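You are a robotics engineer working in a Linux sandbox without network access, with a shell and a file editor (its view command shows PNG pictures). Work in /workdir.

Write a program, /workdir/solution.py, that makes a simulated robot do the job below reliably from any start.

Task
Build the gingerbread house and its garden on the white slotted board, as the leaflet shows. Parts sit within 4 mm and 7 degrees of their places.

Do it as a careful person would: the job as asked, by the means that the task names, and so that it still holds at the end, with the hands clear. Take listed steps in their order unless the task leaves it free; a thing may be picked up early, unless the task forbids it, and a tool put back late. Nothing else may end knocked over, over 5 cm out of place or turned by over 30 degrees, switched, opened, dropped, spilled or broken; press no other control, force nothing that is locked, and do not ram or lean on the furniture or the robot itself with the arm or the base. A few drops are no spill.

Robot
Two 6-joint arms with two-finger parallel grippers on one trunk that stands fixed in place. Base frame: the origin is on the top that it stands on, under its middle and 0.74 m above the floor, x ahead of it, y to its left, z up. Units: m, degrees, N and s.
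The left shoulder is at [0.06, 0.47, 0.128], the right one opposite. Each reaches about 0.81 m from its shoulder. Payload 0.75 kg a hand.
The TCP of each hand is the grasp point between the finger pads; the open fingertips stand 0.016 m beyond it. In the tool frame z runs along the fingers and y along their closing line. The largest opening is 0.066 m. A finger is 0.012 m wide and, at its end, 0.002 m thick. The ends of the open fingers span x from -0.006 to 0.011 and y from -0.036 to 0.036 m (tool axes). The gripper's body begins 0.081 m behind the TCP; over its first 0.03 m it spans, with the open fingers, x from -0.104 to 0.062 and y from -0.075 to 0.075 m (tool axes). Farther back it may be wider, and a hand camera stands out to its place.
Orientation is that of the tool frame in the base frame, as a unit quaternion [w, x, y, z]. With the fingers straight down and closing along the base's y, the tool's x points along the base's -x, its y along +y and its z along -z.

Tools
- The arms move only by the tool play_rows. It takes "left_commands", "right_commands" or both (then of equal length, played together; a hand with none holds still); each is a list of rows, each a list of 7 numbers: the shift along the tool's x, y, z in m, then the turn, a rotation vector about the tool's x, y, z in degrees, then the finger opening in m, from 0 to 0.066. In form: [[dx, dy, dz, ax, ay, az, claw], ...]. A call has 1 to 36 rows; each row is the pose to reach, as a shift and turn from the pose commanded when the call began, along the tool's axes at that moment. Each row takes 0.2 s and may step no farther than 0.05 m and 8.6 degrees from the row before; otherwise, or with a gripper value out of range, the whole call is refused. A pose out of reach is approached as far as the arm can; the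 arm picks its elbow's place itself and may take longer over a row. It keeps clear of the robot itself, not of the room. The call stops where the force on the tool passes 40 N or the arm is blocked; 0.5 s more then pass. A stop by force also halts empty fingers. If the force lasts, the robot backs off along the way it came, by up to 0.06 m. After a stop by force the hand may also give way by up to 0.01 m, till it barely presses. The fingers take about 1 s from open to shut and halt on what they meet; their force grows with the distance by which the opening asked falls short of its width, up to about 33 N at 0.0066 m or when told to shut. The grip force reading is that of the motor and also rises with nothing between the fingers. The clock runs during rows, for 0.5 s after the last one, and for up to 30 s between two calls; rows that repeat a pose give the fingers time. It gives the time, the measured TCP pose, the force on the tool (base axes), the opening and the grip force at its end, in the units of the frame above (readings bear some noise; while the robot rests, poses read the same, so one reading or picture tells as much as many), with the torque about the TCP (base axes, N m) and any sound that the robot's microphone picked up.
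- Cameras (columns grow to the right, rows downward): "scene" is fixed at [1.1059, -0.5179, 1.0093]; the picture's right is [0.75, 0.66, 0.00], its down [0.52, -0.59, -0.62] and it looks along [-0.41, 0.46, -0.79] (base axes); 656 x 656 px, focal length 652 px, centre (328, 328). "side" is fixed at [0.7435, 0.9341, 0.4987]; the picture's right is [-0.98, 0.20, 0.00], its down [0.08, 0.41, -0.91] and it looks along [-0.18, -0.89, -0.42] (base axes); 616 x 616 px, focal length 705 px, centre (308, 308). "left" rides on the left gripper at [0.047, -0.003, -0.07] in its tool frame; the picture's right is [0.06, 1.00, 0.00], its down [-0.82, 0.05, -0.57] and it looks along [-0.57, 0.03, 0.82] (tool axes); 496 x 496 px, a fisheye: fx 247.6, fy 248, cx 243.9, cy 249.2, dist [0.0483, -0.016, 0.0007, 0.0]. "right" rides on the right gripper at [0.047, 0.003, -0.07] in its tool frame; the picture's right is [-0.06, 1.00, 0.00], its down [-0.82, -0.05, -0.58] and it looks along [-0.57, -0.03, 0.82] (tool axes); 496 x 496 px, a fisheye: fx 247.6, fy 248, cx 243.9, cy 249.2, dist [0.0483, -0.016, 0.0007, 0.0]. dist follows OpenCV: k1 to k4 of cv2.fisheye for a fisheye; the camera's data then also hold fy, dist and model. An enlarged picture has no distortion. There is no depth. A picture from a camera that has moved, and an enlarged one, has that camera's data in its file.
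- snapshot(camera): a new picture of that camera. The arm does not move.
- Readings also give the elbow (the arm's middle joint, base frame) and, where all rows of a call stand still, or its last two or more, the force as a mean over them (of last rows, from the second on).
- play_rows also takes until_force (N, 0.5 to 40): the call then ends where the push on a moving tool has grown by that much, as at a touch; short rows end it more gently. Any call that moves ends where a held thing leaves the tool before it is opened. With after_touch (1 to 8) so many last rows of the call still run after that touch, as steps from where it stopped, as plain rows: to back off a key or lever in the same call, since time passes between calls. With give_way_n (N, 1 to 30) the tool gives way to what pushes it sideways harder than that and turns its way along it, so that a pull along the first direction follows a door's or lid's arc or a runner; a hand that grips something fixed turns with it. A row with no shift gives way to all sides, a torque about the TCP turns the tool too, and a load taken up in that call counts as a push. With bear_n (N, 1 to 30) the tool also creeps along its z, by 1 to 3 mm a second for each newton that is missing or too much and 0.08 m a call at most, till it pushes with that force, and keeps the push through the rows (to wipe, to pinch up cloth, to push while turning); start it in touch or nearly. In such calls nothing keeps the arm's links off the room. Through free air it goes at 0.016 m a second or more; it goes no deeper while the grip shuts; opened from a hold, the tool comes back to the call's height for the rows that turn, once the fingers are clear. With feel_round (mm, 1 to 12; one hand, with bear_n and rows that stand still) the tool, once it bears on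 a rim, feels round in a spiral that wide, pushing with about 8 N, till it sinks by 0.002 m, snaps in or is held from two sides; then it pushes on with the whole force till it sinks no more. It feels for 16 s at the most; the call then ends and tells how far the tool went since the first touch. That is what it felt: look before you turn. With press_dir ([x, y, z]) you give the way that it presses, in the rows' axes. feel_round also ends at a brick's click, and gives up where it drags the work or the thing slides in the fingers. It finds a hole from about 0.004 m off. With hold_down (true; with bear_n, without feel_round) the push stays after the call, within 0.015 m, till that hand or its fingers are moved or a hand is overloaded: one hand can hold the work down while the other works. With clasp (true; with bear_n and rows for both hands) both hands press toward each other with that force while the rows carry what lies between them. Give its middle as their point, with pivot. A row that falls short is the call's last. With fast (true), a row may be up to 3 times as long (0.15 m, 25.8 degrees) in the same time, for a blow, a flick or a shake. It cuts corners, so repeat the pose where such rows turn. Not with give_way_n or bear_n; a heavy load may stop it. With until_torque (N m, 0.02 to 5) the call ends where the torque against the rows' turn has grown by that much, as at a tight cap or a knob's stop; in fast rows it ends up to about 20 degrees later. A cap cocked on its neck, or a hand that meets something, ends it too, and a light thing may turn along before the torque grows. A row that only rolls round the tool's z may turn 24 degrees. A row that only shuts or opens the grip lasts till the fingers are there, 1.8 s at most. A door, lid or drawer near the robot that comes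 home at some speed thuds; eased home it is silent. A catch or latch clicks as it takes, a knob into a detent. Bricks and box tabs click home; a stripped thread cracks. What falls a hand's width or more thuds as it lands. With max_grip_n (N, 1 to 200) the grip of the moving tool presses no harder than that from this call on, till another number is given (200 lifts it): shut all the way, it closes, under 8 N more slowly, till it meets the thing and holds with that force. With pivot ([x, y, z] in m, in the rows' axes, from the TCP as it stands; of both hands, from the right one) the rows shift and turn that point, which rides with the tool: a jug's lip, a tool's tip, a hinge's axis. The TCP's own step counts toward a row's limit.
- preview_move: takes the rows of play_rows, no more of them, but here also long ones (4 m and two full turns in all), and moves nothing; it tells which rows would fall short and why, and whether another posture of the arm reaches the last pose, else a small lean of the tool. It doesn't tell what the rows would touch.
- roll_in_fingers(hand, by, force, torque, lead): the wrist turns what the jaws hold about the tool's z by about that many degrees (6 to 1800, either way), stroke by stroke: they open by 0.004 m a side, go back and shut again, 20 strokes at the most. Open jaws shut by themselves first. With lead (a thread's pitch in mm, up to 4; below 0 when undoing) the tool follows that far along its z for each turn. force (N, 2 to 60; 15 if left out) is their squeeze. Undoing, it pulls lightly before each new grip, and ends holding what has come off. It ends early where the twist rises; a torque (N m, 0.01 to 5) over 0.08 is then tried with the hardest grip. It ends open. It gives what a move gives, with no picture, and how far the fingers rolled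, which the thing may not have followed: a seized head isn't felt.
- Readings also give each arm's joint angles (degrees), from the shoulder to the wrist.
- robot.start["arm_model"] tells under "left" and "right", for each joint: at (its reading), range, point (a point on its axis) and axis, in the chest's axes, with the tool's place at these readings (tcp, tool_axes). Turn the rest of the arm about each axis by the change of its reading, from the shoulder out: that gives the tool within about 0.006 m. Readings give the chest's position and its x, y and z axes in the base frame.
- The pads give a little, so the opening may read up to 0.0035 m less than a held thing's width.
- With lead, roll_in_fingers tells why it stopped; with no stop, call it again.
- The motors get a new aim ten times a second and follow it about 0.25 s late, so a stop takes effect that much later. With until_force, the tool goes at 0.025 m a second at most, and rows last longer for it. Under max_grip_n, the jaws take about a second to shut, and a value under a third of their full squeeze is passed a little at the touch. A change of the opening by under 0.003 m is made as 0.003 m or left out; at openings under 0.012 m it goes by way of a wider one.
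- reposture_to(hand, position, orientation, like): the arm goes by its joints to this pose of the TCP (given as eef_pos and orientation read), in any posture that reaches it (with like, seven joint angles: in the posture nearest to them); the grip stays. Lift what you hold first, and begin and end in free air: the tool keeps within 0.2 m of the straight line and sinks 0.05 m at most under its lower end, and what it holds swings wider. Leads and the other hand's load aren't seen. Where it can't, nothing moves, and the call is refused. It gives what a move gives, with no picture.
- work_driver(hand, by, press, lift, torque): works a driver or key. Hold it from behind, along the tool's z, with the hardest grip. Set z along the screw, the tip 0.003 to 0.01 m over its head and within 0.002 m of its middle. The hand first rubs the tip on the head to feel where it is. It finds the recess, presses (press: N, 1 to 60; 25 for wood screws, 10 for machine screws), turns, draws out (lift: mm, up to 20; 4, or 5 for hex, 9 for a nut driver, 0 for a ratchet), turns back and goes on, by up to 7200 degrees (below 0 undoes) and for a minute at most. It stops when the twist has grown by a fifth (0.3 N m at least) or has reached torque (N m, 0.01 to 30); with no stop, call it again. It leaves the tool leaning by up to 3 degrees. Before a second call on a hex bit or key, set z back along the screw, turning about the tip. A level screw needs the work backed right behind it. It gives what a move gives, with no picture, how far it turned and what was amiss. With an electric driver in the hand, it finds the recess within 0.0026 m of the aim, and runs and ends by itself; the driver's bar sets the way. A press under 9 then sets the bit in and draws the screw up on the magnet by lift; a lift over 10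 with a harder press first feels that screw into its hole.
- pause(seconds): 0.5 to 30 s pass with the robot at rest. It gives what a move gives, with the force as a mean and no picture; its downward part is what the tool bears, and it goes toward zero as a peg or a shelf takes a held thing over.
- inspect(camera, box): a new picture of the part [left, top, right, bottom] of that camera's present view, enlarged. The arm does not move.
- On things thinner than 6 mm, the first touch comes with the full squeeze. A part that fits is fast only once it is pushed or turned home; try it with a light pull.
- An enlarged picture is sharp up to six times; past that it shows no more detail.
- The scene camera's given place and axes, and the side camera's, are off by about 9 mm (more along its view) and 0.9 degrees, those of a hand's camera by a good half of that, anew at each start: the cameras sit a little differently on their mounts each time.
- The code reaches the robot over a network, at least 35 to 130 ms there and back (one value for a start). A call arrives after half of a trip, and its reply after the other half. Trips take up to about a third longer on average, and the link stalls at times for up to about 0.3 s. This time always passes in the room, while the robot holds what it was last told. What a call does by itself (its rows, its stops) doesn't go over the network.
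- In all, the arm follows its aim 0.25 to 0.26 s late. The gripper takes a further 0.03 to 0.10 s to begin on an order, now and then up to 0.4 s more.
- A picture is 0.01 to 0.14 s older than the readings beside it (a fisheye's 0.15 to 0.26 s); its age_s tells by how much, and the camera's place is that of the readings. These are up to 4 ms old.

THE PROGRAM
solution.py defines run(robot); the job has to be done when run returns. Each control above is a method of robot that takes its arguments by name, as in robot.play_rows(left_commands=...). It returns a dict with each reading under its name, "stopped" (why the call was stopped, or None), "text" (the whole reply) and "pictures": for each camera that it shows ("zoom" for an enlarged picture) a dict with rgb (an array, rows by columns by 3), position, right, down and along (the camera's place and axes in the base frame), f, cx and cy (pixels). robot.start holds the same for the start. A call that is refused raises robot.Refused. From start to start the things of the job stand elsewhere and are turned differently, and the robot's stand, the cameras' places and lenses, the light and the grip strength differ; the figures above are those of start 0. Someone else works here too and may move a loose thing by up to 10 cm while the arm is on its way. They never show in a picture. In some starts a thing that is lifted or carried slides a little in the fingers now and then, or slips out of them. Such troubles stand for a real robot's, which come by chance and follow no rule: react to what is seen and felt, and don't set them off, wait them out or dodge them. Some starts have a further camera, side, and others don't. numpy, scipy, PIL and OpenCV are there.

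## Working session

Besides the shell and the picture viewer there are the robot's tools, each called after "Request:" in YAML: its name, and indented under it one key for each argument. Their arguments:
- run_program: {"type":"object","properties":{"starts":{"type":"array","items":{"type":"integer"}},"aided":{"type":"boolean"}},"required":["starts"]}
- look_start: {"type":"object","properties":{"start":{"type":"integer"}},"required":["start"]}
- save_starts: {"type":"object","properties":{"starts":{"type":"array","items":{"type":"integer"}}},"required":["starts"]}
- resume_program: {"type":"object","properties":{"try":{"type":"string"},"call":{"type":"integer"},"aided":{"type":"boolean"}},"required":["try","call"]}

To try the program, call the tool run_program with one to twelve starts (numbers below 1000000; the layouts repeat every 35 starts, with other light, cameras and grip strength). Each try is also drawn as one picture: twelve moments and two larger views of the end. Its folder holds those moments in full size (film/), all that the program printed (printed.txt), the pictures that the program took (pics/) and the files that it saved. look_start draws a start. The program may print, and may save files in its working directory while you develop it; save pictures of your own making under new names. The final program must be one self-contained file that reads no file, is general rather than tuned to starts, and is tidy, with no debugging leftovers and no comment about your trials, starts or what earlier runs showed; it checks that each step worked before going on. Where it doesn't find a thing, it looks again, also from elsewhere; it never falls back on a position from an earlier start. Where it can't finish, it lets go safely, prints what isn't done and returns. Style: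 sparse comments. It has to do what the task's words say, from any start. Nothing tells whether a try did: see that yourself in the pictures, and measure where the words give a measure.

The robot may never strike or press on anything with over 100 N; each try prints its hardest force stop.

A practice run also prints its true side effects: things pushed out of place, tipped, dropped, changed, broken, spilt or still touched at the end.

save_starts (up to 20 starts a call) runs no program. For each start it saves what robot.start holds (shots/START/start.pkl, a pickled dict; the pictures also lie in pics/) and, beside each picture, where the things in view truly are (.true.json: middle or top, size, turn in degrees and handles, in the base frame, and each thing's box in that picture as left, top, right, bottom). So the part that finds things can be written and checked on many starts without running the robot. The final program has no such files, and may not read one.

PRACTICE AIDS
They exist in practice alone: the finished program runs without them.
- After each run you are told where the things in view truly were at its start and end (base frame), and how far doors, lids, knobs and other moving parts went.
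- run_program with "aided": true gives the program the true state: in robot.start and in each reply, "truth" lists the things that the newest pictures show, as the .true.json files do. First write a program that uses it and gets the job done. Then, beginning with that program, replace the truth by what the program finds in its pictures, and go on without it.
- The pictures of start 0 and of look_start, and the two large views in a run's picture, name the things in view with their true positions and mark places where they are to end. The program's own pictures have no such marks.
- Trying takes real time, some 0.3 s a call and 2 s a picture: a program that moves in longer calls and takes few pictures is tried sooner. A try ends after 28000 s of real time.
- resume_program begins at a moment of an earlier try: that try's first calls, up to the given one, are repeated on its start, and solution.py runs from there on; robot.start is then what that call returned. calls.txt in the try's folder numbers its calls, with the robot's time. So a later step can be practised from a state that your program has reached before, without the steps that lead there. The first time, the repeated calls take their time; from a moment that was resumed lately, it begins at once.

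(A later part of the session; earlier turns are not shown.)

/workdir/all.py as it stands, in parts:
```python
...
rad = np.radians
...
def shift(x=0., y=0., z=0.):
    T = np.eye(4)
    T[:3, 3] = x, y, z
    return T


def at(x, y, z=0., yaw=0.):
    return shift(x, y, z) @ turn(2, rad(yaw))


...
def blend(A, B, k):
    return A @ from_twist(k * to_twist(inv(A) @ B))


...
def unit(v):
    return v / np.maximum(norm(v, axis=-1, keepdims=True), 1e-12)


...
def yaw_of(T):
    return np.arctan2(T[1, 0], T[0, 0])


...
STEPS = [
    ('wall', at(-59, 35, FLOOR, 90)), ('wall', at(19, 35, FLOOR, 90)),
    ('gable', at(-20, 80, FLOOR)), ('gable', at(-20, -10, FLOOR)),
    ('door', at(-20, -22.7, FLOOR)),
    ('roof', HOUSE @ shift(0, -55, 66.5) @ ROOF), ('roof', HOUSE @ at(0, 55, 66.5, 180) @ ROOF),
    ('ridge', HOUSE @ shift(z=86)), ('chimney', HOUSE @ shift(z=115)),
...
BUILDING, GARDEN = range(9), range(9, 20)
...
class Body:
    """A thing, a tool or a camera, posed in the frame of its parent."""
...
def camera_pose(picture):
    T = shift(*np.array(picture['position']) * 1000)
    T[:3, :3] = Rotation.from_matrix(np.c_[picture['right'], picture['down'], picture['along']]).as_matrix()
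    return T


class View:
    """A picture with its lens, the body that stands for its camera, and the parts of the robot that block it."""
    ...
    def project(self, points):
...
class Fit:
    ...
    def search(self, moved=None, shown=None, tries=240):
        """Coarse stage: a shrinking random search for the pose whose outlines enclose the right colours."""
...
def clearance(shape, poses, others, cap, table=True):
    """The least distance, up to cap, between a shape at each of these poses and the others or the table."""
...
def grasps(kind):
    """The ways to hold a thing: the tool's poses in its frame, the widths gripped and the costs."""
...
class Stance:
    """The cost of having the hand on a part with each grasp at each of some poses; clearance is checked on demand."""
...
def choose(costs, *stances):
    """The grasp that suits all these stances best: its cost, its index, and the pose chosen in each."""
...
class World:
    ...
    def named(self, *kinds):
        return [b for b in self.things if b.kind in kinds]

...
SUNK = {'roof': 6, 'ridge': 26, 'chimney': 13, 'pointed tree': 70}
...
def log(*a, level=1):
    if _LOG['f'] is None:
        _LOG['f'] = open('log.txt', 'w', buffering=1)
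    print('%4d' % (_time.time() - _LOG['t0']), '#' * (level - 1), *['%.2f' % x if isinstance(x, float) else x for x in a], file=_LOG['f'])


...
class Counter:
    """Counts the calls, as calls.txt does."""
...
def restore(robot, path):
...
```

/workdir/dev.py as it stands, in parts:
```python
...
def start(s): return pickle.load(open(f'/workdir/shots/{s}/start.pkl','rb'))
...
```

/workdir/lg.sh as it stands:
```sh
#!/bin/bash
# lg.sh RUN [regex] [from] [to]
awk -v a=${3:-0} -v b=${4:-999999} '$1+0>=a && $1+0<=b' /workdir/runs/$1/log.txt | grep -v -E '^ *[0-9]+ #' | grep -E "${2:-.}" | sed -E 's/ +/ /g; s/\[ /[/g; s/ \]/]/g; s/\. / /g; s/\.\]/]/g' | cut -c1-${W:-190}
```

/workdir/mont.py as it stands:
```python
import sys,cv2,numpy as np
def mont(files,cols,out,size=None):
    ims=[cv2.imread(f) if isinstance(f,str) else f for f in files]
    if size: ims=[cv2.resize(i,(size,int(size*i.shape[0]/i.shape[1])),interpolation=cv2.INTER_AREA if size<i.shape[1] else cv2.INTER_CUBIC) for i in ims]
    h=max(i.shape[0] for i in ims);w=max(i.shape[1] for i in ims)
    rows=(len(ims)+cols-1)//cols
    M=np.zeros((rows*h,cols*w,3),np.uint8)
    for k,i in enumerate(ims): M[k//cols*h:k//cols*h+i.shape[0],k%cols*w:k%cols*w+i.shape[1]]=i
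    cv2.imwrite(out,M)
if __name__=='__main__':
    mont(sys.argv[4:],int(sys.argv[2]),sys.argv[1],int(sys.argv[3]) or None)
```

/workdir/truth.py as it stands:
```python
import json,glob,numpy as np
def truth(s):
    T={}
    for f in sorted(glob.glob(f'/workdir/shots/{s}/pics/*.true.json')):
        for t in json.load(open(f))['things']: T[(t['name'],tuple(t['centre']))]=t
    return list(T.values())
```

```bash
cd /workdir && W=150 ./lg.sh 024_start208 'CENTRE|creep|centred|ROOFS'; grep -n "def search" -A42 src/b_vision.py
```

```text
1034 ROOFS [array([-0.2, 0.4, 0.2]), array([1.2, 0.7, -0.1])]
1162 ROOFS [array([-0.3, 0.5, 0.1]), array([1.8, 0.6, -0.2])]
2151 ROOFS [array([-0.3, 0.7, 0.2]), array([1.7, 0.6, -0])]
2151 CENTRE [-4.8 0.7 0.2 0.3 0.2 -0] left 3.14 [-27.4 -21 -102.3]
2162 creep [-4.9 0.5 0.3 -0 -0 0.2]
2167 centred [0.3 -0.2 1.9 0.1 0.2 0.1] 23.20
2175 creep [0.2 0.1 0.1 -0.1 0.2 0.1]
2181 CENTRE [-2.8 0.6 -0 0.3 -0.3 0.2] left 1.03 [0 0 75]
2190 creep [-3.2 0.9 0.3 0.4 -0.2 -0]
2198 centred [1.6 1.1 1.3 -0.2 0.4 0.1] 22.00
2206 creep [-2.2 0.8 0.6 0.3 -0.1 0.1]
2214 centred [-0.7 0.3 0.3 -0.1 -0.1 -0.2] 22.00
2220 creep [-1.3 0.8 0.5 0.3 -0.2 -0.1]
2375 ROOFS [array([4.4, 0.5, -0]), array([3.3, 0.5, -0])]
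2375 CENTRE [4.4 0.5 -0 0.2 0.1 -0] right inf [-0 -50 -0]
2375 CENTRE [3.3 0.5 -0 -0.1 -0.3 -0.1] left 1.00 [0 0 75]
2387 creep [3 1.1 0.3 -0 -0.3 -0.2]
2393 centred [-1.8 0.3 0.9 -0.2 -0.1 -0.1] 22.90
2398 creep [1.6 0.7 0.4 0.4 -0.1 -0]
2403 centred [-2.6 -0.8 0.3 0.3 -0.4 -0.3] 22.00
2409 creep [1.3 0.8 0.3 0.4 -0.1 -0]
2596 ROOFS [array([3.9, 0.5, -0]), array([1.3, 0.7, 0])]
2596 CENTRE [3.9 0.5 -0 0.2 0.1 -0.1] left 4.02 [-36.5 -28 -100.2]
2603 creep [4.1 0.5 -0.1 0.1 0.1 -0.1]
2609 centred [-0.4 0.2 2.5 -0.2 0.2 0.1] 23.20
2615 creep [-5.7 0.4 0.1 0.1 -0 -0]
2618 centred [0.9 -1.1 0.9 -0.1 0.2 -0] 22.00
2622 creep [-2.2 0.5 0 0.2 -0.1 0]
2627 centred [1.8 0.7 1.3 0 0.5 -0] 22.30
2764 ROOFS [array([-6.4, 0.6, -0.1]), array([1.4, 0.5, 0.2])]
2764 CENTRE [-6.4 0.6 -0.1 0.1 -0 -0.1] right inf [0 -50 0]
2935 ROOFS [array([-7 , 0.7, -0]), array([1.5, 0.9, 0.2])]
2935 CENTRE [-7 0.7 -0 0.2 -0.1 -0.3] left 3.40 [-27.4 -21 -102.3]
2940 creep [-6.7 0.5 0 0.2 -0.2 -0.2]
2944 centred [-0.2 -0.1 -3.3 0.2 -0.2 0] 22.90
2947 creep [-2 0.1 -0.1 -0.2 -0.2 -0.1]
2949 centred [-0.1 -0.1 -1.6 0.2 -0.2 0.1] 22.00
2952 creep [-0.6 0.2 -0 -0.1 -0.1 -0.2]
3069 ROOFS [array([-1.1, 0.5, -0.1]), array([1.7, 0.5, -0.1])]
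216:    def search(self, moved=None, shown=None, tries=240):
217-        """Coarse stage: a shrinking random search for the pose whose outlines enclose the right colours."""
218-        rng = np.random.default_rng(len(self.x))
219-        chosen = np.flatnonzero(np.abs(self.root[np.repeat([b in (moved or self.free) for b in self.free], 6)]).sum(0))
220-        block = np.ix_(chosen, chosen)
221-        mean, cov, one = self.x[chosen], self.cov[block], np.eye(len(chosen))
222-        for stage in range(15):
223-            if stage % 4 == 0:
224-                if stage:
225-                    self.set(mean, chosen)
226-                    self.sample()
227-                base, groups = mean, self.groups(shown or self.shown)
228-                if not groups:
229-                    return self
230-                u, n, J, _ = self.linear()
231-                stride = 1 + sum(map(len, groups.values())) // 260
232-                groups, J = {key: index[::stride] for key, index in groups.items()}, J[..., chosen]
233-                Jn = np.einsum('ni,nid->nd', n, J)[np.concatenate(list(groups.values()))]
234-            width = np.sqrt(np.mean(np.sum(Jn @ cov * Jn, 1)))
235-            if width < (.7 if stage else 1.5):
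236-                break
237-            blur = int(2 ** np.clip(np.round(np.log2(width * .3)), 0, 3))
238-            x = mean + rng.standard_normal((tries, len(mean))) @ np.linalg.cholesky(cov + 1e-9 * one).T
239-            x[0] = mean
240-            score = -.4 * np.sum(x * x, 1)
241-            for (view, colour), index in groups.items():
242-                w = u[index] + np.einsum('nid,kd->kni', J[index], x - base, optimize=True)
243-                image, d = view.colour(colour, blur), n[index] * blur * 1.6
244-                score += (lookup(image, w - d) - lookup(image, w + d)).sum(1) * stride
245-            best = x[np.argsort(-score)[:tries // 10]]
246-            weights = np.linspace(1, .1, len(best))
247-            step = best - mean
248-            mean = np.average(best, 0, weights)
249-            cov = .25 * cov + .6 * np.cov(best.T, aweights=weights).reshape(cov.shape) + .1 * step.T @ step / len(best)
250-        if stage:
251-            self.set(mean, chosen)
252-            self.cov[block] = np.linalg.inv(np.linalg.inv(9 * cov + 1e-9 * one) + one)
253-            self.sample()
254-        return self
255-
256-    def aim(self, part, doubt):
257-        """Turns a lollipop about its ball until its stick lies on a bar, which may be lighter or darker than its ground."""
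258-        a, b = np.meshgrid(*[np.arange(-.5, .5, .018)] * 2)
```

```bash
cd /workdir && ls runs | tr '\n' ' '; cat show.py; ls runs/024_start207 | head -30 | tr '\n' ' '; ls runs/024_start207/film; W=200 ./lg.sh 024_start207 'PUSH|bench|pushed' | head -30
```

```text
003_start0 004_start0 005_start0 006_start0 006_start35 007_start0 007_start35 008_start0 009_start0 010_start5 010_start9 011_start0 011_start10 011_start3 011_start7 012_start15 012_start21 013_start26 014_start1 014_start4 015_start2 015_start5 016_start11 016_start12 016_start2 016_start5 017_start13 017_start14 017_start6 017_start8 018_start107 018_start108 018_start109 018_start110 018_start114 018_start121 018_start122 018_start123 018_start124 018_start125 018_start127 018_start130 019_start142 019_start143 019_start144 019_start145 019_start149 019_start157 019_start159 019_start160 020_start175 020_start176 020_start177 020_start180 020_start181 020_start182 020_start183 020_start195 021_start185 021_start186 021_start187 021_start188 021_start189 021_start190 021_start191 021_start193 022_start196 022_start197 022_start198 022_start199 022_start200 022_start201 022_start202 022_start203 023_start202 024_start204 024_start205 024_start206 024_start207 024_start208 024_start209 024_start210 024_start238 # show.py RUN size N[:view] ... : overlays of recorded fits
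from dev import *
ims=[]; size=int(sys.argv[2])
for a in sys.argv[3:]:
    raw=a.endswith('r'); a=a.rstrip('r'); run=sys.argv[1]
    if '/' in a: run,a=a.split('/')
    V,B,A,d=rec(run,int(a.split(':')[0]))
    for v in (V if ':' not in a else [V[int(a.split(':')[1])]]):
        im=draw(v,[] if raw else B+[],B+(A if not v.shade else []),sp=5); cv2.putText(im,a,(8,40),0,1.3,(0,255,255),3); ims.append(im)
mont(ims,min(len(ims),1980//size),'v/a.png',size)
calls.txt cp_bench_left.pkl cp_bench_right.pkl cp_built.pkl cp_step0.pkl cp_step1.pkl cp_step10.pkl cp_step11.pkl cp_step12.pkl cp_step13.pkl cp_step14.pkl cp_step15.pkl cp_step16.pkl cp_step17.pkl cp_step18.pkl cp_step19.pkl cp_step2.pkl cp_step3.pkl cp_step4.pkl cp_step5.pkl cp_step6.pkl cp_step7.pkl cp_step8.pkl cp_step9.pkl cp_survey.pkl film film.png log.txt pics printed.txt 00_0s.png
01_143s.png
02_313s.png
03_789s.png
04_1045s.png
05_1490s.png
06_1655s.png
07_1741s.png
08_1830s.png
09_1964s.png
10_2071s.png
11_2131s.png
 169 bench right 2.66 [475 -250 0 0 0 180]
 182 bench left 4.42 [470 250 0 0 0 180]
 239 PUSH garden rack [513.1 275.7 0 0 0 0.3] to [465 498 0 0 0 0.1] 2.73 ('left', array([33., -120]), array([-0 , 26.6, 178]), array([-24.15, 111.13]))
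 257 pushed [-24.15 111.13] [-26.18 111.48 -0.93] [6.0, -6.7, -2.9]
 279 PUSH garden rack [487.1 385.6 -0 0 0 0.3] to [465 498 0 0 0 0.1] 1.10 ('left', array([22., -120]), array([11 , -11 , -89.5]), array([-24.38, 111.89]))
 296 pushed [-24.38 111.89] [-25.58 107.57 0.66] [9.4, -8.8, -2.0]
 392 PUSH house rack [526.1 -346 0 0 0 -9.9] to [465 -518 0 0 0 -3] 3.92 ('right', array([13.5, 140]), array([0 , -26.6, 178]), array([-76.99, -165.52]))
 415 pushed [-76.99 -165.52] [-79.75 -158.12 -0.05] [9.5, 9.6, -2.2]
 421 PUSH board [526.3 -21.3 0 0 0 170.3] to [475 -250 0 0 0 180] 2.76 ('left', array([-0., -100]), array([14.1, -35.3, 83.1]), array([-31.67, -112.86]))
 443 pushed [-31.67 -112.86] [-24.21 -104.67 2.16] [-8.7, 18.5, 2.5]
 449 PUSH board [510.4 -125.6 0 0 0 174.2] to [475 -250 0 0 0 180] 6.13 ('left', array([-0., -100]), array([31.3, -29.2, -8.4]), array([-9.86, -63.93]))
 464 pushed [-9.86 -63.93] [-2.14 -58.66 -0.67] [-10.4, 18.6, 0.5]
 470 PUSH board [503.6 -185.3 0 0 0 172.8] to [475 -250 0 0 0 180] 3.69 ('right', array([-0., -100]), array([39 , 0 , 175.7]), array([-36.65, -60.47]))
 491 pushed [-36.65 -60.47] [-41.41 -52.27 4.61] [9.9, 10.8, -0.2]
 496 CHECKPOINT bench_right call 162 cpu 75 robot t 338.20
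1074 PUSH board [481.7 -236.7 0 -0 -0 -179.8] to [470 250 0 0 0 180] 3.49 ('right', array([0., 100]), array([10.2, -36 , -82.7]), array([-0.59, 162.29]))
1098 pushed [-0.59 162.29] [4.74 150.28 -1.29] [-9.9, -12.4, 3.6]
1107 PUSH board [486.4 -86.6 0 0 0 178.5] to [470 250 0 0 0 180] 4.52 ('right', array([-13.5, 100]), array([35.2, -35.2, -84.9]), array([-4.32, 168.46]))
1132 pushed [-4.32 168.46] [5.27 157.4 -1.27] [-9.6, -14.1, 1.8]
1144 PUSH board [479.6 69.4 0 -0 -0 -177.3] to [470 250 0 0 0 180] 9.96 ('right', array([0., 100]), array([-68.9, -0 , 166.3]), array([-4.48, 44.99]))
1165 pushed [-4.48 44.99] [3.71 33.89 -1.87] [-10.1, -16.1, 2.1]
1173 PUSH board [477.7 103.7 0 -0 -0 -176.4] to [470 250 0 0 0 180] 7.88 ('left', array([67.5, 100]), array([-13.3, -13.3, -89.3]), array([-4.62, 73.1]))
1199 pushed [-4.62 73.1] [-15.89 60.39 4.67] [3.5, -15.8, 1.4]
1207 PUSH board [481.6 147 0 0 0 172.6] to [470 250 0 0 0 180] 9.18 ('left', array([-13.5, 100]), array([-14.1, -35.3, -83.1]), array([7.98, 103.3]))
1225 pushed [7.98 103.3] [0.06 92.47 0.02] [4.6, -15.0, -2.5]
1232 PUSH board [488.3 237.8 0 0 0 168.1] to [470 250 0 0 0 180] 7.29 ('left', array([-135., -70]), array([22.7, -4 , 90.7]), array([-20.5 , 14.85]))
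1251 pushed [-20.5 14.85] [-18.42 17.04 5.59] [19.1, -6.4, 0.5]
1258 PUSH board [477.3 241.6 0 0 0 171.3] to [470 250 0 0 0 180] 4.92 ('left', array([-135., -70]), array([-9.4, 9.4, -89.6]), array([-14.51, 9.32]))
1275 pushed [-14.51 9.32] [-13.08 12.7 4.66] [17.7, -5.2, -0.5]
1307 CHECKPOINT bench_left call 464 cpu 143 robot t 884.80
```

```bash
cd /workdir && cat dev.py | head -70; python3 mont.py v/a.png 2 800 runs/024_start207/film/03_789s.png runs/024_start207/film/04_1045s.png
```

```text
import os
os.environ['OMP_NUM_THREADS']=os.environ['OPENBLAS_NUM_THREADS']='1'
import glob,json,pickle,time,sys
_src=''.join(open(f).read() for f in sorted(glob.glob('/workdir/src/[a-y]_*.py')))+open('/workdir/src/z_debug.txt').read()
open('/workdir/all.py','w').write(_src)
exec(compile(_src,'/workdir/all.py','exec'))
_LOG['f']=sys.stdout; _LOG['save']=False
from mont import mont
from truth import truth
def load(f):
    p=json.load(open(f[:-4]+'.json')); p['rgb']=cv2.imread(f)[...,::-1].copy(); return p
def start(s): return pickle.load(open(f'/workdir/shots/{s}/start.pkl','rb'))
def true_world(s):
    T=truth(s); b=[t for t in T if 'board' in t['name']][0]
    board=Body('board',at(b['centre'][0]*1e3,b['centre'][1]*1e3,0,b['yaw'])); B=[board]
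    for rack,(k1,k2) in (('house rack',('door','ridge')),('garden rack',('notched tree','pointed tree'))):
        P=[np.array([t for t in T if k in t['name']][0]['centre'][:2])*1e3 for k in (k1,k2)]
        Q=[dict(RACK_SEATS[rack])[k][:2,3] for k in (k1,k2)]
        yaw=np.arctan2(*(P[1]-P[0])[::-1])-np.arctan2(*(Q[1]-Q[0])[::-1]); R=turn(2,yaw)
        c=(P[0]+P[1])/2-R[:2,:2]@(Q[0]+Q[1])/2
        r=Body(rack,shift(*c)@R); B.append(r)
        B+=[Body(k,r.T@S,r) for k,S in RACK_SEATS[rack] if k in TAB]
    return B
def rpose(r,h):
    q=r[h+'_orientation']; T=shift(*np.array(r[h+'_eef_pos'])*1e3); T[:3,:3]=Rotation.from_quat([*q[1:],q[0]]).as_matrix(); return T
_s=start(0); camera_pose_rel=inv(rpose(_s,'right'))@camera_pose(_s['pictures']['right'])
def rec(run,n):
    d=pickle.load(open(glob.glob(f'/workdir/runs/{run}*/rec%03d.pkl'%n)[0],'rb')); V=[]
    for v in d['views']:
        p=dict(rgb=cv2.imdecode(v['jpg'],1)[...,::-1],f=v['f'][0],fy=v['f'][1],cx=v['c'][0]+.5,cy=v['c'][1]+.5,dist=v['dist'],model='fisheye' if v['dist'] is not None else None)
        S=[Body('arm',T,None,(FINGERS+PALM+LINKS)[i]) for T,i,m in v.get('shade',())]
        for b,x in zip(S,v.get('shade',())): b.margin=x[2]
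        if 'shade' not in v and v['dist'] is not None: S=[Body('arm',v['T']@inv(camera_pose_rel)@shift(y=s*33),None,f) for s,f in zip((1,-1),FINGERS)]
        V.append(View(p,Body('camera',v['T']),S))
    B=[Body(k,T) for k,T in d['things']]; A=[]
    for T,w,*_ in d['arms'].values():
        A+=[Body('finger',T@shift(y=s*w/2),None,f) for s,f in zip((1,-1),FINGERS)]+[Body('palm',T,None,p) for p in PALM[1:]]
    return V,B,A,d
```

View /workdir/v/a.png

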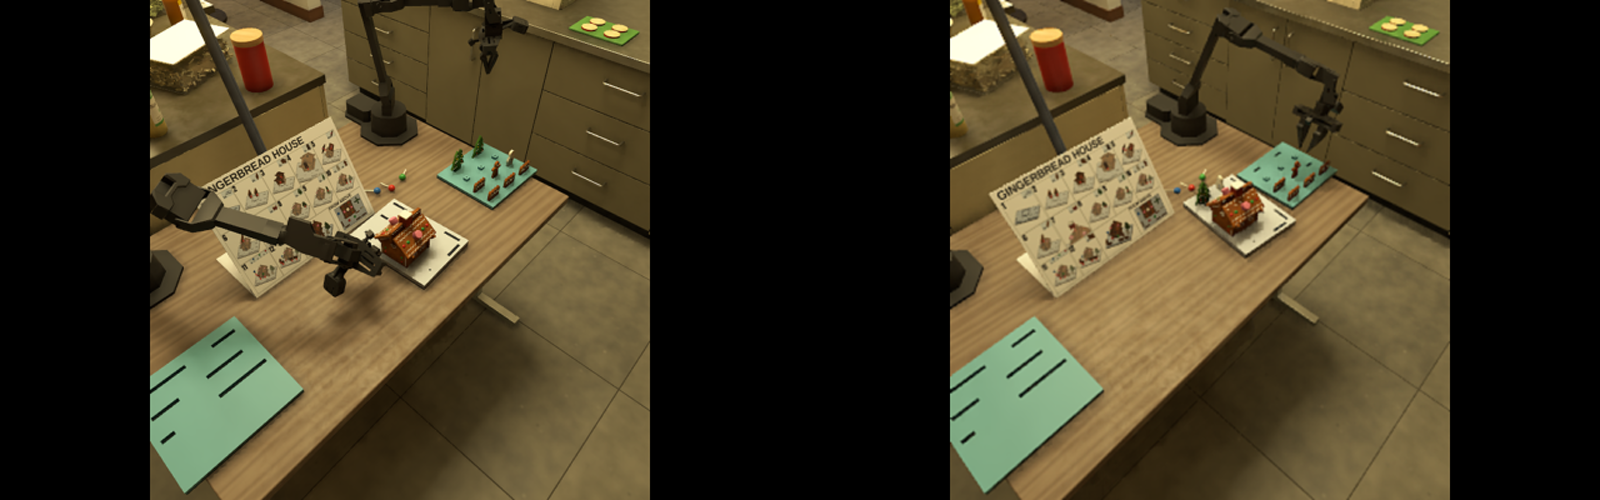

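```bash
cd /workdir && cat > p.py <<'E'
from dev import *
ims=[]
for n in (0,32,13,20):
    s=start(n)
    for cam in ('right',):
        p=s['pictures'][cam]; v=View(p,Body('camera',camera_pose(p)))
        im=cv2.resize(p['rgb'][...,::-1].copy(),None,fx=1.5,fy=1.5)
        for y in (-500,-560,-600,-640,-700):
            P=np.array([(x,y,0) for x in range(0,760,20)],float)
            for u in v.project(P): cv2.circle(im,tuple((u*1.5).astype(int)),2,(0,255,255) if y!=-600 else (255,0,255),-1)
        ims.append(im)
mont(ims,4,'v/a.png',480)
E
python3 p.py
```

```text
(no output)
```

View /workdir/v/a.png

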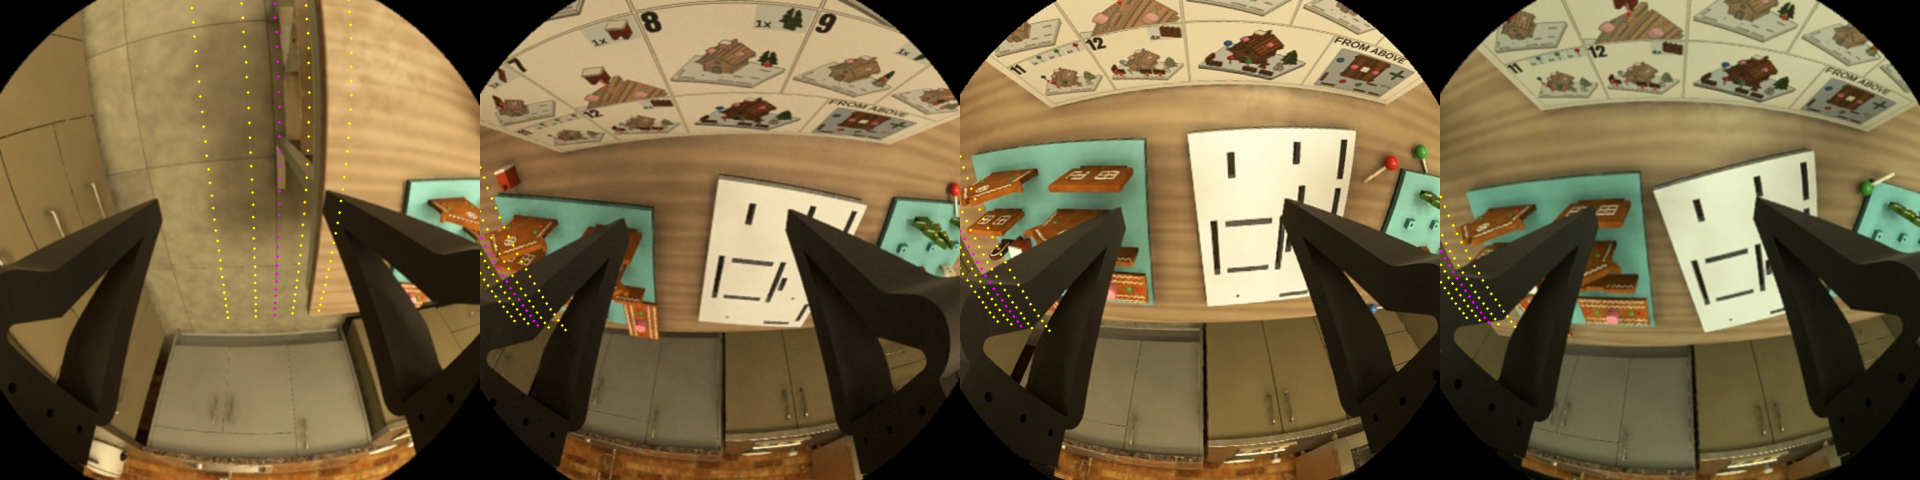

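```bash
cd /workdir && cat > t50.py <<'E'
from dev import *
import dev
class Fake:
    class Refused(Exception): pass
    def __init__(s,n): s.start=start(n)
dev.log=lambda *a,**k:None
for run in sys.argv[1:]:
    job=restore(Counter(Fake(0)),glob.glob('runs/*_start%s/cp_survey.pkl'%run)[0])
    board,leaflet=job.named('board')[0],job.named('leaflet'); x0,y0=board.T[:2,3]
    for arm,steps in ((job.arms['right'],BUILDING),(job.arms['left'],GARDEN)):
        out=[]
        for y in arm.side*np.arange(110,271,20):
            for x in np.arange(max(425,x0-.45*abs(y-y0)),560,5):
                T=at(x,y,0,90*round(yaw_of(board.T)/rad(90)))
                way=np.array([blend(board.T,T,k) for k in np.linspace(.3,1,8)])
                if clearance(board.shape,way,leaflet,20,table=False).min()>12: break
            r=[]
            for m in (0,18):
                T2=shift(*m*unit((T-arm.base)[:3,3]*[1,1,0]))@T
                things,worst=[Body('board',T2)]+leaflet+[Body(k,T2@S) for k,S in STEPS],0
                for i in steps:
                    kind,S=STEPS[i]; costs=grasps(kind)[2]
                    worst=max(worst,choose(costs,Stance(arm,kind,(T2@S)[None],things[:i+1+len(leaflet)],SUNK.get(kind,14)+25,costs<4))[0])
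                    if worst==np.inf: break
                r.append(worst)
            out.append('%d,%d: %.1f/%.1f'%(x,abs(y),*r))
            if r[1]<3.6: break
        print(run,'%4.0f'%np.degrees(yaw_of(board.T)),arm.name[0],*out,flush=True)
E
(python3 t50.py 206 207 208 238 196 197 198 > v/o1.txt &  python3 t50.py 209 210 204 205 199 200 201 > v/o2.txt; wait); cat v/o1.txt v/o2.txt
```

```text
206  -87 r 445,110: 3.2/3.5
206  -87 l 441,110: inf/inf 432,130: inf/inf 425,150: 4.0/inf 425,170: 2.8/7.0 425,190: 2.7/2.9
207  170 r 486,110: inf/inf 477,130: inf/inf 473,150: inf/inf 474,170: inf/inf 475,190: inf/inf 476,210: 7.5/inf 472,230: 4.7/7.9 475,250: 2.9/5.4 475,270: 2.4/3.3
207  170 l 477,110: 9.9/inf 473,130: 8.8/10.9 474,150: 8.4/10.0 475,170: 8.1/9.3 476,190: 6.9/8.9 475,210: 5.9/8.5 475,230: 5.5/7.7 470,250: 4.7/6.1 465,270: 3.5/5.4
208    3 r 437,110: 2.4/2.9
208    3 l 504,110: inf/inf 495,130: inf/inf 486,150: inf/inf 477,170: 8.0/10.2 468,190: 6.1/7.9 459,210: 3.0/5.2 450,230: 2.5/3.0
238 -101 r 453,110: 3.3/4.1 454,130: 3.2/3.4
238 -101 l 481,110: inf/inf 472,130: inf/inf 463,150: inf/inf 454,170: inf/inf 445,190: 3.5/inf 436,210: 2.7/3.4
196   91 r 425,110: 8.4/inf 425,130: 5.7/inf 425,150: 4.5/7.0 425,170: 3.3/5.2 425,190: 2.7/4.1 425,210: 2.4/3.2
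196   91 l 425,110: 5.3/11.8 425,130: 4.0/8.4 425,150: 2.5/4.0 425,170: 2.5/2.5
197    9 r 435,110: 2.7/3.2
197    9 l 461,110: inf/inf 457,130: 8.3/inf 458,150: 7.6/8.8 459,170: 5.0/7.9 455,190: 3.1/6.3 455,210: 2.6/3.8 455,230: 2.5/2.9
198   91 r 434,110: inf/inf 425,130: 7.0/inf 425,150: 4.6/7.7 425,170: 3.3/6.2 425,190: 2.7/4.1 425,210: 2.4/3.2
198   91 l 430,110: inf/inf 430,130: 10.8/inf 430,150: 5.6/inf 430,170: 3.6/10.2 430,190: 2.5/4.3 430,210: 2.5/3.2
209   91 r 434,110: inf/inf 425,130: 8.7/inf 425,150: 6.4/inf 425,170: 4.8/7.8 425,190: 3.5/5.9 425,210: 2.9/4.6 425,230: 2.5/3.5
209   91 l 463,110: inf/inf 454,130: inf/inf 445,150: 10.3/inf 436,170: 3.5/10.2 427,190: 2.5/3.1
210  -12 r 509,110: inf/inf 515,130: 7.6/inf 516,150: 4.7/6.6 517,170: 3.1/3.8 513,190: 2.8/3.2
210  -12 l 533,110: inf/inf 524,130: inf/inf 515,150: inf/inf 506,170: inf/inf 497,190: 8.1/10.3 488,210: 6.6/8.0 479,230: 3.3/6.7 470,250: 2.6/3.3
204   90 r 433,110: 8.1/inf 425,130: 5.0/8.0 425,150: 3.6/6.7 425,170: 2.9/4.6 425,190: 2.6/3.5
204   90 l 433,110: inf/inf 425,130: 8.6/inf 425,150: 4.1/10.7 425,170: 3.0/5.1 425,190: 2.5/3.5
205   88 r 470,110: inf/inf 461,130: inf/inf 452,150: 7.0/inf 443,170: 3.8/7.0 434,190: 2.6/3.9 425,210: 2.3/2.6
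205   88 l 494,110: inf/inf 485,130: inf/inf 476,150: inf/inf 467,170: 10.9/inf 458,190: 3.7/10.9 449,210: 2.5/3.7 440,230: 2.5/2.5
199 -172 r 457,110: inf/inf 455,130: inf/inf 455,150: inf/inf 450,170: 9.4/inf 450,190: 6.6/inf 445,210: 3.6/6.7 445,230: 2.7/3.9 440,250: 2.3/2.7
199 -172 l 479,110: 8.3/9.7 480,130: 6.8/9.0 481,150: 6.0/8.6 482,170: 5.5/7.6 478,190: 5.1/6.1 479,210: 4.5/5.6 480,230: 3.7/5.3 480,250: 3.2/4.6 475,270: 2.5/3.5
200   87 r 438,110: 9.2/inf 429,130: 5.8/8.9 425,150: 3.5/6.4 425,170: 2.8/4.5 425,190: 2.5/3.4
200   87 l 468,110: inf/inf 459,130: inf/inf 450,150: 10.7/inf 441,170: 3.9/10.6 432,190: 2.5/3.7 425,210: 2.5/2.5
201 -178 r 452,110: inf/inf 453,130: inf/inf 455,150: inf/inf 455,170: 7.5/inf 455,190: 4.3/8.1 455,210: 2.9/4.9 455,230: 2.4/3.2
201 -178 l 452,110: 6.9/8.7 448,130: 5.6/7.9 449,150: 5.2/6.6 450,170: 5.0/5.8 450,190: 3.9/5.3 450,210: 3.1/5.1 450,230: 2.6/4.4 450,250: 2.5/3.6 450,270: 2.5/3.2
```

```bash
cd /workdir && python3 t49.py | cut -c1-170; for f in runs/02[124]_*/log.txt; do grep -A3 "pushed" $f | grep -E "observe hs" | sed -E 's/.*share ([0-9.]+) .*\| (board|house rack|garden rack) ([0-9.]+).*/\1/' ; done | sort -n | awk '{a[NR]=$1} END {print NR, a[1],a[2],a[3],a[4],a[5],a[6],a[7],a[8],a[int(NR/10)],a[int(NR/2)]}'
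```

```text
board short1 back1 46 tool loss -4.5±5.2 base loss -2.4±3.0 dz 2.6±2.3 blat -0.1±2.1 yaw -0.0±1.0
board short1 back0 14 tool loss -6.4±3.4 base loss -1.2±3.4 dz 1.1±2.7 blat 1.2±3.7 yaw -0.4±1.0
board short0 back1 86 tool loss -8.9±3.2 base loss -1.5±2.3 dz 0.9±1.3 blat 1.7±5.3 yaw 0.3±2.0
board short0 back0 31 tool loss -8.7±2.0 base loss 0.4±3.8 dz 0.2±2.1 blat 5.7±10.2 yaw 0.3±2.3
house rack short1 back1 3 tool loss -2.6±0.9 base loss -2.8±2.3 dz 3.8±2.2 blat -0.3±1.0 yaw 0.5±0.4
house rack short1 back0 2 tool loss -0.7±0.3 base loss 0.0±0.9 dz 0.6±0.6 blat -1.9±0.1 yaw 0.8±0.1
house rack short0 back1 19 tool loss -8.3±3.3 base loss -3.7±4.0 dz 1.7±2.5 blat 6.7±5.4 yaw 1.4±1.3
house rack short0 back0 36 tool loss -5.8±2.4 base loss -0.2±1.3 dz 0.9±1.2 blat 1.7±2.8 yaw 0.1±0.8
garden rack short1 back0 2 tool loss 1.3±0.5 base loss -3.7±0.2 dz 1.3±0.4 blat -0.4±0.2 yaw 0.0±0.4
garden rack short0 back1 44 tool loss -1.8±1.7 base loss -4.6±1.5 dz 0.6±1.0 blat -1.8±3.7 yaw 0.2±0.9
garden rack short0 back0 13 tool loss -1.0±2.3 base loss -5.3±6.0 dz 0.9±1.4 blat -3.0±4.0 yaw -0.0±0.9
high
185 board r 6 [-29.   8.] fw -25 sd -29 roll 166 dz 7.8 loss -10 -10 [17.6  5.8 -0.1]
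185 board r 6 [-16.   3.] fw -25 sd -15 roll 172 dz 4.69 loss -5 -4 [17.7  5.1 -0.7]
185 board r 3 [27. -9.] fw 14 sd -0 roll 90 dz 1.7 loss -20 -2 [-17.3 -14.2   3.7]
187 house rack r 4 [ -44. -176.] fw 0 sd 32 roll 90 dz 6.68 loss -13 -14 [ 8.7 12.3  0.1]
193 board r 7 [-36. -94.] fw -25 sd 29 roll -166 dz 7.71 loss -5 -14 [ 6.7 14.1 -0.8]
193 board r 3 [-19. -11.] fw -12 sd -17 roll 90 dz 4.61 loss -1 -7 [14.7  8.2 -0.4]
199 house rack r 4 [ -32. -108.] fw 0 sd 32 roll 90 dz 5.31 loss -13 -8 [ 8.8 10.9  0.3]
199 board r 6 [ -27. -136.] fw -25 sd 15 roll -172 dz 4.52 loss -8 -7 [ 6.3 13.9 -0.4]
201 board r 5 [-34.  15.] fw -12 sd -31 roll -90 dz 4.72 loss -6 -3 [14.5  2.1 -0.7]
205 board r 3 [-54.  -2.] fw -12 sd -31 roll 90 dz 6.07 loss -3 -6 [15.8  6.3  0.3]
206 board r 7 [-20.   9.] fw -12 sd -44 roll 90 dz 6.01 loss -8 -11 [16.3  6.8 -1.3]
206 board r 6 [-18.   8.] fw -12 sd -44 roll -90 dz 5.88 loss -9 -9 [16.3  9.1 -2.3]
206 board r 7 [-17.   8.] fw -12 sd -44 roll -90 dz 5.11 loss -9 -8 [17.   9.7 -2.2]
206 board r 7 [-16.   8.] fw -12 sd -44 roll -90 dz 5.4 loss -7 -9 [16.5  7.7 -2.7]
206 board r 8 [-15.   7.] fw -12 sd -44 roll -90 dz 5.32 loss -7 -9 [18.  10.7 -1.8]
207 board r 4 [-37. -60.] fw -25 sd 0 roll 180 dz 4.61 loss -5 -4 [ 9.9 10.8 -0.2]
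207 board l 8 [-5. 73.] fw -0 sd -17 roll -90 dz 4.67 loss -12 -4 [  3.5 -15.8   1.4]
207 board l 7 [-20.  15.] fw -12 sd 17 roll 90 dz 5.59 loss -0 -3 [19.1 -6.4  0.5]
207 board l 5 [-15.   9.] fw -12 sd -0 roll -90 dz 4.66 loss 1 -2 [17.7 -5.2 -0.5]
207 board r 7 [-1. 88.] fw 45 sd -12 roll -90 dz -0.55 loss -19 1 [ -5.4 -12.9   2.6]
207 board l 2 [   0. -118.] fw 14 sd 17 roll 90 dz 1.29 loss -18 0 [-13.   18.4   1.4]
207 board l 2 [-13. -24.] fw 14 sd 16 roll -90 dz 0.63 loss -21 -2 [-9.2 17.2  3.8]
208 board l 7 [-39.  25.] fw -12 sd 31 roll 90 dz 4.99 loss 1 -3 [16.9 -4.5 -1. ]
209 garden rack l 1 [  8. 102.] fw 14 sd 0 roll -180 dz 4.93 loss 4 -22 [ 4.2 -5.8 -0.1]
209 board r 2 [-29.   4.] fw -12 sd -17 roll 90 dz 8.5 loss -7 -6 [13.1  3.8  0. ]
209 board r 2 [-17.   4.] fw -12 sd -17 roll 90 dz 4.95 loss -5 -3 [16.5  7.2 -0.6]
210 house rack r 6 [ -60. -169.] fw -12 sd 17 roll 90 dz 6.59 loss -16 -14 [ 8.1 11.2  1.7]
210 house rack r 4 [-36. -21.] fw -12 sd -0 roll -90 dz 6.17 loss -1 -5 [17.   2.6 -1. ]
210 board l 7 [-35. 120.] fw 0 sd -45 roll -90 dz 1.89 loss -8 -12 [  5.8 -15.3  -1.7]
210 board l 2 [ 2. 26.] fw -0 sd -17 roll -90 dz 7.62 loss -12 -4 [  8.8 -16.2  -1.4]
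238 house rack r 4 [ -44. -131.] fw -0 sd 17 roll 90 dz 5.35 loss -13 -5 [ 9.8 12.  -0.9]
0          
```

```bash
cd /workdir && sed -n 120,215p src/b_vision.py; sed -n 290,360p src/b_vision.py
```

```text
    def edges(self, body, blockers, spacing):
        """Visible edge samples in the body's frame: point, direction, outward, colour, is outline."""
        shape, T = body.shape, body.T
        eye = apply(inv(T), self.camera.T[:3, 3])
        e = shape.edges
        sight = unit(eye - e[:, :3])
        f1, f2 = np.sum(sight * e[:, 6:9], 1), np.sum(sight * e[:, 9:12], 1)
        rim = e[:, 13] > 0
        outline = np.where(rim, f1 > .15, (f1 > 0) != (f2 > 0))
        crease = (np.minimum(f1, f2) > .12) & (np.sum(e[:, 6:9] * e[:, 9:12], 1) < .8) & ~rim
        outward = np.where(rim[:, None], e[:, 9:12], unit(e[:, 6:9] + e[:, 9:12]))
        across = unit(np.cross(e[:, 3:6], sight))
        across *= np.sign(np.sum(across * outward, 1))[:, None]
        rounding = across - (e[:, 6:9] + e[:, 9:12]) / (1 + np.sum(e[:, 6:9] * e[:, 9:12], 1))[:, None]
        rows = np.c_[e[:, :3] + shape.bevel * rounding * (outline & ~rim)[:, None], e[:, 3:6], outward, e[:, 12], outline, e[:, 14],
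                     unit(e[:, 6:9] + e[:, 9:12] * ~rim[:, None]) * (.25 + shape.bevel * outline[:, None])]
        rows = rows[outline | crease]
        if shape.ball:
            centre, radius, colour = shape.ball
            rows[:, 9] = ANY
            axis, d = unit(eye - centre), norm(eye - centre)
            a = unit(np.cross(axis, [.3, .5, .8]))
            ring = np.array([np.cos(t) * a + np.sin(t) * np.cross(axis, a) for t in np.arange(48) * np.pi / 24])
            out = ring * np.sqrt(max(1 - (radius / d) ** 2, 0)) + axis * radius / d
            rows = np.vstack([rows, np.c_[centre + radius * out, np.cross(axis, ring), out,
                                          np.tile([colour, 1, radius * np.pi / 24], (48, 1)), out * .5]])
        p = apply(T, rows[:, :3])
        u = self.project(p)
        pixels = norm(self.project(p + rows[:, 3:6] @ T[:3, :3].T * .1) - u, axis=1) * 10 * rows[:, 11]
        keep = self.inside(u) & ((np.arange(len(u)) * .618034) % 1 < pixels / spacing)
        rows = rows[keep]
        return rows[~self.hidden(apply(T, rows[:, :3] + rows[:, 12:15]), blockers, body), :11]


class Fit:
    """Moves the free bodies so that the edges of the shown ones match the pictures.

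    free maps each body to the covariance of its pose about its pivot.
    """

    def __init__(self, views, shown, free, blockers, spacing=4.):
        self.views, self.shown, self.blockers, self.spacing = views, shown, blockers, spacing
        self.free = list(free)
        self.start, self.turned = [body.rel for body in free], [np.eye(4) for _ in free]
        self.root = np.zeros((6 * len(free),) * 2)
        for i, cov in enumerate(free.values()):
            values, axes = np.linalg.eigh(cov)
            self.root[6 * i:6 * i + 6, 6 * i:6 * i + 6] = axes * np.sqrt(np.maximum(values, 0))
        self.root = self.root[:, norm(self.root, axis=0) > 1e-5]
        self.x = np.zeros(self.root.shape[1])
        self.cov = np.eye(len(self.x))
        self.tally = {}
        self.sample()

    def sample(self):
        self.sets = [(view, body, rows) for view in self.views for body in self.shown
                     for rows in [view.edges(body, self.blockers, self.spacing)] if len(rows)]

    def set(self, x, chosen=slice(None)):
        self.x = self.x.copy()
        self.x[chosen] = x
        for body, rel, v, turned in zip(self.free, self.start, (self.root @ self.x).reshape(-1, 6), self.turned):
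            body.rel = rel @ about(body.pivot, from_twist(v)) @ turned

    def linear(self):
        """Pixels, outward normals, pixel Jacobians and pixels per mm of all samples."""
        out = []
        for view, body, rows in self.sets:
            T = body.T
            p = apply(T, rows[:, :3])
            u = view.project(p[:, None] + np.r_[np.zeros((1, 3)), np.eye(3) * .05])
            u, dp = u[:, 0], (u[:, 1:] - u[:, :1]).transpose(0, 2, 1) * 20
            t = unit(np.einsum('nij,nj->ni', dp, rows[:, 3:6] @ T[:3, :3].T))
            n = t[:, ::-1] * [1, -1]
            n *= np.where(np.einsum('ni,nij,nj->n', n, dp, rows[:, 6:9] @ T[:3, :3].T) < 0, -1, 1)[:, None]
            J = np.zeros((len(p), 2, len(self.root)))
            for i, node in enumerate(self.free):
                sign = (node in body.line()) - (node in view.camera.line())
                if sign:
                    N = node.T
                    d = dp @ N[:3, :3] * sign
                    J[..., 6 * i:6 * i + 3] = d
                    J[..., 6 * i + 3:6 * i + 6] = np.cross((apply(inv(N), p) - node.pivot)[:, None], d)
            out.append((u, n, J @ self.root, norm(dp, axis=(1, 2)) / 1.41))
        return [np.concatenate(part) for part in zip(*out)]

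    def groups(self, shown):
        """Indices of the outline samples of each view and colour."""
        found, first = {}, 0
        for view, body, rows in self.sets:
            for colour in np.unique(rows[:, 9]).astype(int) if body in shown else ():
                index = first + np.flatnonzero((rows[:, 9] == colour) & (rows[:, 10] > 0))
                found[view, colour] = np.r_[found.get((view, colour), index[:0]), index]
            first += len(rows)
        return {key: index for key, index in found.items() if len(index)}

                return self
            if k == 2:
                self.sample()
                if not self.sets:
                    return self
            u, n, J, scale = self.linear()
            J = np.einsum('ni,nid->nd', n, J)
            w = u[:, None] + reach[:, None] * n[:, None]
            side = (n[:, ::-1] * [1, -1])[:, None]
            profile, first = np.zeros(w.shape[:2] + (3,), np.float32), 0
            for view, _, rows in self.sets:
                i = slice(first, first + len(rows))
                profile[i] = sum(lookup(view.tone, w[i] + s * side[i]) for s in (-1, 0, 1)) / 3
                first += len(rows)
            slope = norm(profile[:, 2:] - profile[:, :-2], axis=2)
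            a, b, c = slope[:, :-2], slope[:, 1:-1], slope[:, 2:]
            offset = reach[2:-2] + np.clip(.5 * (a - c) / np.minimum(a - 2 * b + c, -1e-6), -.5, .5)
            strength = np.where((b > a) & (b >= c) & (b > 7), b / (b + 25), 0)
            outline = np.zeros(len(u), bool)
            for (view, colour), index in self.groups(self.shown).items():
                like = lookup(view.colour(colour), w[index])
                strength[index] *= np.clip(.45 + like[:, :-4] - .7 * like[:, 4:], .12, 1.2)
                outline[index] = True
            noise = np.hypot(.45, .15 * scale) * np.where(outline, 1, 1.6)
            width = np.hypot(noise * 1.6, np.sqrt(np.sum(J @ self.cov * J, 1)) + 2 * .4 ** k)
            merit = strength / (1 + (offset / width[:, None]) ** 2) ** 1.5
            pick = merit.argmax(1)
            r, sure = offset[np.arange(len(u)), pick], strength[np.arange(len(u)), pick]
            # Blur swells or shrinks each outline a little, so that its size tells little about its distance.
            owner = np.repeat(np.arange(len(self.sets)), [len(rows) for _, _, rows in self.sets])
            J = np.c_[J, SWELL * np.eye(len(self.sets))[owner] * outline[:, None]]
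            x = start = np.r_[self.x, np.zeros(len(self.sets))]
            for j in range(4):
                miss = (r - J @ (x - start)) / np.hypot(noise * 1.5, width * .5 ** j)
                weight = np.minimum(sure * 2, 1) / (1 + miss ** 2) ** 2 / noise ** 2 * self.spacing / 12
                information = J.T * weight @ J + np.eye(len(x))
                x = np.linalg.solve(information, J.T * weight @ (r + J @ start))
            hit = (sure > .1) & (np.abs(r - J @ (x - start)) < 2 * noise)
            self.cov = np.linalg.inv(information)[:len(self.x), :len(self.x)]
            self.set(x[:len(self.x)])
        self.tally, first = {}, 0
        for view, body, rows in self.sets:
            i = slice(first, first + len(rows))
            self.tally[view, body] = np.sum(np.c_[outline, hit & outline, hit * np.minimum(sure * 3, 1) - .3][i], 0)
            first += len(rows)
        self.residual = u, n, r, hit  #D
        return self

    def count(self, bodies, views=None):
        """The outline samples in view, those of them that were found, and the support by all edges."""
        return sum((self.tally.get((view, body), 0) for view in views or self.views for body in bodies), np.zeros(3))

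    def seen(self, *bodies, views=None):
        return self.count(bodies, views)[0]

    def share(self, *bodies, views=None):
        """The part of these bodies' visible outlines that was found in the pictures."""
        return self.count(bodies, views)[1] / (self.seen(*bodies, views=views) + 3)

    def agreement(self, *bodies):
        """Like share, but the picture that agrees least counts as much as all together."""
        shares = [self.share(*bodies, views=[v]) for v in self.views if self.seen(*bodies, views=[v]) > 25]
        return (self.share(*bodies) + min(shares + [self.share(*bodies)])) / 2

    def covariance(self, body):
        root = self.root[6 * self.free.index(body):][:6]
        return root @ self.cov @ root.T

    def undo(self):
        for body, rel in zip(self.free, self.start):
            body.rel = rel
```

```bash
cd /workdir && cat > t51.py <<'E'
import re,glob,numpy as np
R=[];H=[]
for f in sorted(glob.glob('runs/02[124]_*/log.txt')):
    L=[l for l in open(f) if not re.match(r' *\d+ #',l)]
    for i,l in enumerate(L):
        if ' pushed ' in l:
            o=[m for m in L[i+1:i+6] if 'observe hs' in m and re.search(r'\| (board|house rack|garden rack) ',m)]
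            o=[m for k,m in enumerate(o)]
            if o: R.append((float(re.search(r'share ([\d.]+)',o[0])[1]),f[14:17],l.split()[0],[re.sub(r' +',' ',m)[12:150] for m in o[:2]]))
        m=re.search(r'observe h share ([\d.]+) (\d+) ground ([\d.]+) wider (\d+)',l)
        if m and (int(m[4])>1 or float(m[3])<.55): H.append((f[14:17],l.split()[0],m[1],m[2],m[3],m[4]))
print(len(R))
for r in sorted(R)[:14]: print(r)
print(len(H)); print(*[' '.join(h) for h in H],sep=' | ')
E
python3 t51.py | cut -c1-6000; grep -c "observe h " runs/024_*/log.txt | tr '\n' ' '
```

```text
296
(0.7, '210', '275', [' hs share 0.70 1565 ground 0.85 wider 1 1 3 | board 0.32/740 [ 0. -0. 0. 0. 0. 0.] | tool 0.00/0 [ 0.1 -1.5 3.6 0. 0. 0.2] rec 16\n', ' hs share 0.70 1563 ground 0.85 wider 1 1 3 | board 0.32/738 [-0.1 0. 0. 0. 0. 0. ] rec 17\n'])
(0.73, '209', '255', [' hs share 0.73 1615 ground 0.94 wider 1 1 3 | garden rack 0.35/348 [ -3.2 -21.7 0. 0. 0. -1.8] rec 13\n', ' hs share 0.73 1612 ground 0.93 wider 1 1 3 | garden rack 0.36/349 [-0.5 -0.1 0. 0. 0. 0.1] rec 14\n'])
(0.74, '193', '1263', [' hs share 0.74 980 | board 0.62/309 [-2.2 -0.3 0. 0. 0. -0. ] rec 67\n'])
(0.77, '187', '2106', [' hs share 0.77 1056 | board 0.68/154 [-0.1 3.9 0. 0. 0. -1.2] rec 119\n'])
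(0.77, '199', '353', [' hs share 0.77 1285 | house rack 0.47/228 [ 8.9 -2.7 0. 0. 0. 2.3] rec 20\n'])
(0.77, '209', '341', [' hs share 0.77 1367 | house rack 0.88/311 [ 4.7 -1. 0. 0. 0. 0.9] | tool 0.00/0 [ 2.2 2.4 -0.1 -0.1 0. -0. ] rec 22\n'])
(0.78, '185', '1106', [' hs share 0.78 955 | board 0.56/255 [ 0. 1.2 0. 0. 0. -0.4] rec 64\n'])
(0.78, '185', '2097', [' hs share 0.78 1118 | board 0.94/142 [-0.9 1.9 0. 0. 0. -0.3] rec 118\n'])
(0.78, '187', '1259', [' hs share 0.78 1045 | board 0.66/265 [1.3 0.9 0. 0. 0. 0.5] rec 70\n'])
(0.78, '188', '1937', [' hs share 0.78 987 | garden rack 0.76/331 [0.7 4.2 0. 0. 0. 0.4] rec 108\n'])
(0.79, '188', '1889', [' hs share 0.79 1189 | board 0.68/161 [-3. -1.9 0. 0. 0. 1.2] rec 104\n'])
(0.79, '193', '1333', [' hs share 0.79 1164 | board 0.77/358 [3.5 0.8 0. 0. 0. 0.2] rec 75\n'])
(0.79, '209', '412', [' hs share 0.79 1370 | board 0.93/560 [ 2.5 -6.1 0. 0. 0. -0.9] rec 28\n'])
(0.79, '210', '308', [' hs share 0.79 1550 | board 0.61/693 [ 2.3 -4.8 0. 0. 0. 1.5] | tool 0.00/0 [-3.3 -0. 0.8 0.1 0.1 -0. ] rec 19\n'])
7
186 370 0.25 170 0.25 20 | 187 1577 0.89 181 0.82 5 | 193 1278 0.29 232 0.29 5 | 193 1320 0.59 229 0.59 5 | 210 265 0.70 312 0.70 20 | 210 1261 0.86 941 0.86 5 | 210 1267 0.84 765 0.84 20
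runs/024_start204/log.txt:60 runs/024_start205/log.txt:61 runs/024_start206/log.txt:31 runs/024_start207/log.txt:90 runs/024_start208/log.txt:94 runs/024_start209/log.txt:51 runs/024_start210/log.txt:77 runs/024_start238/log.txt:62 
```

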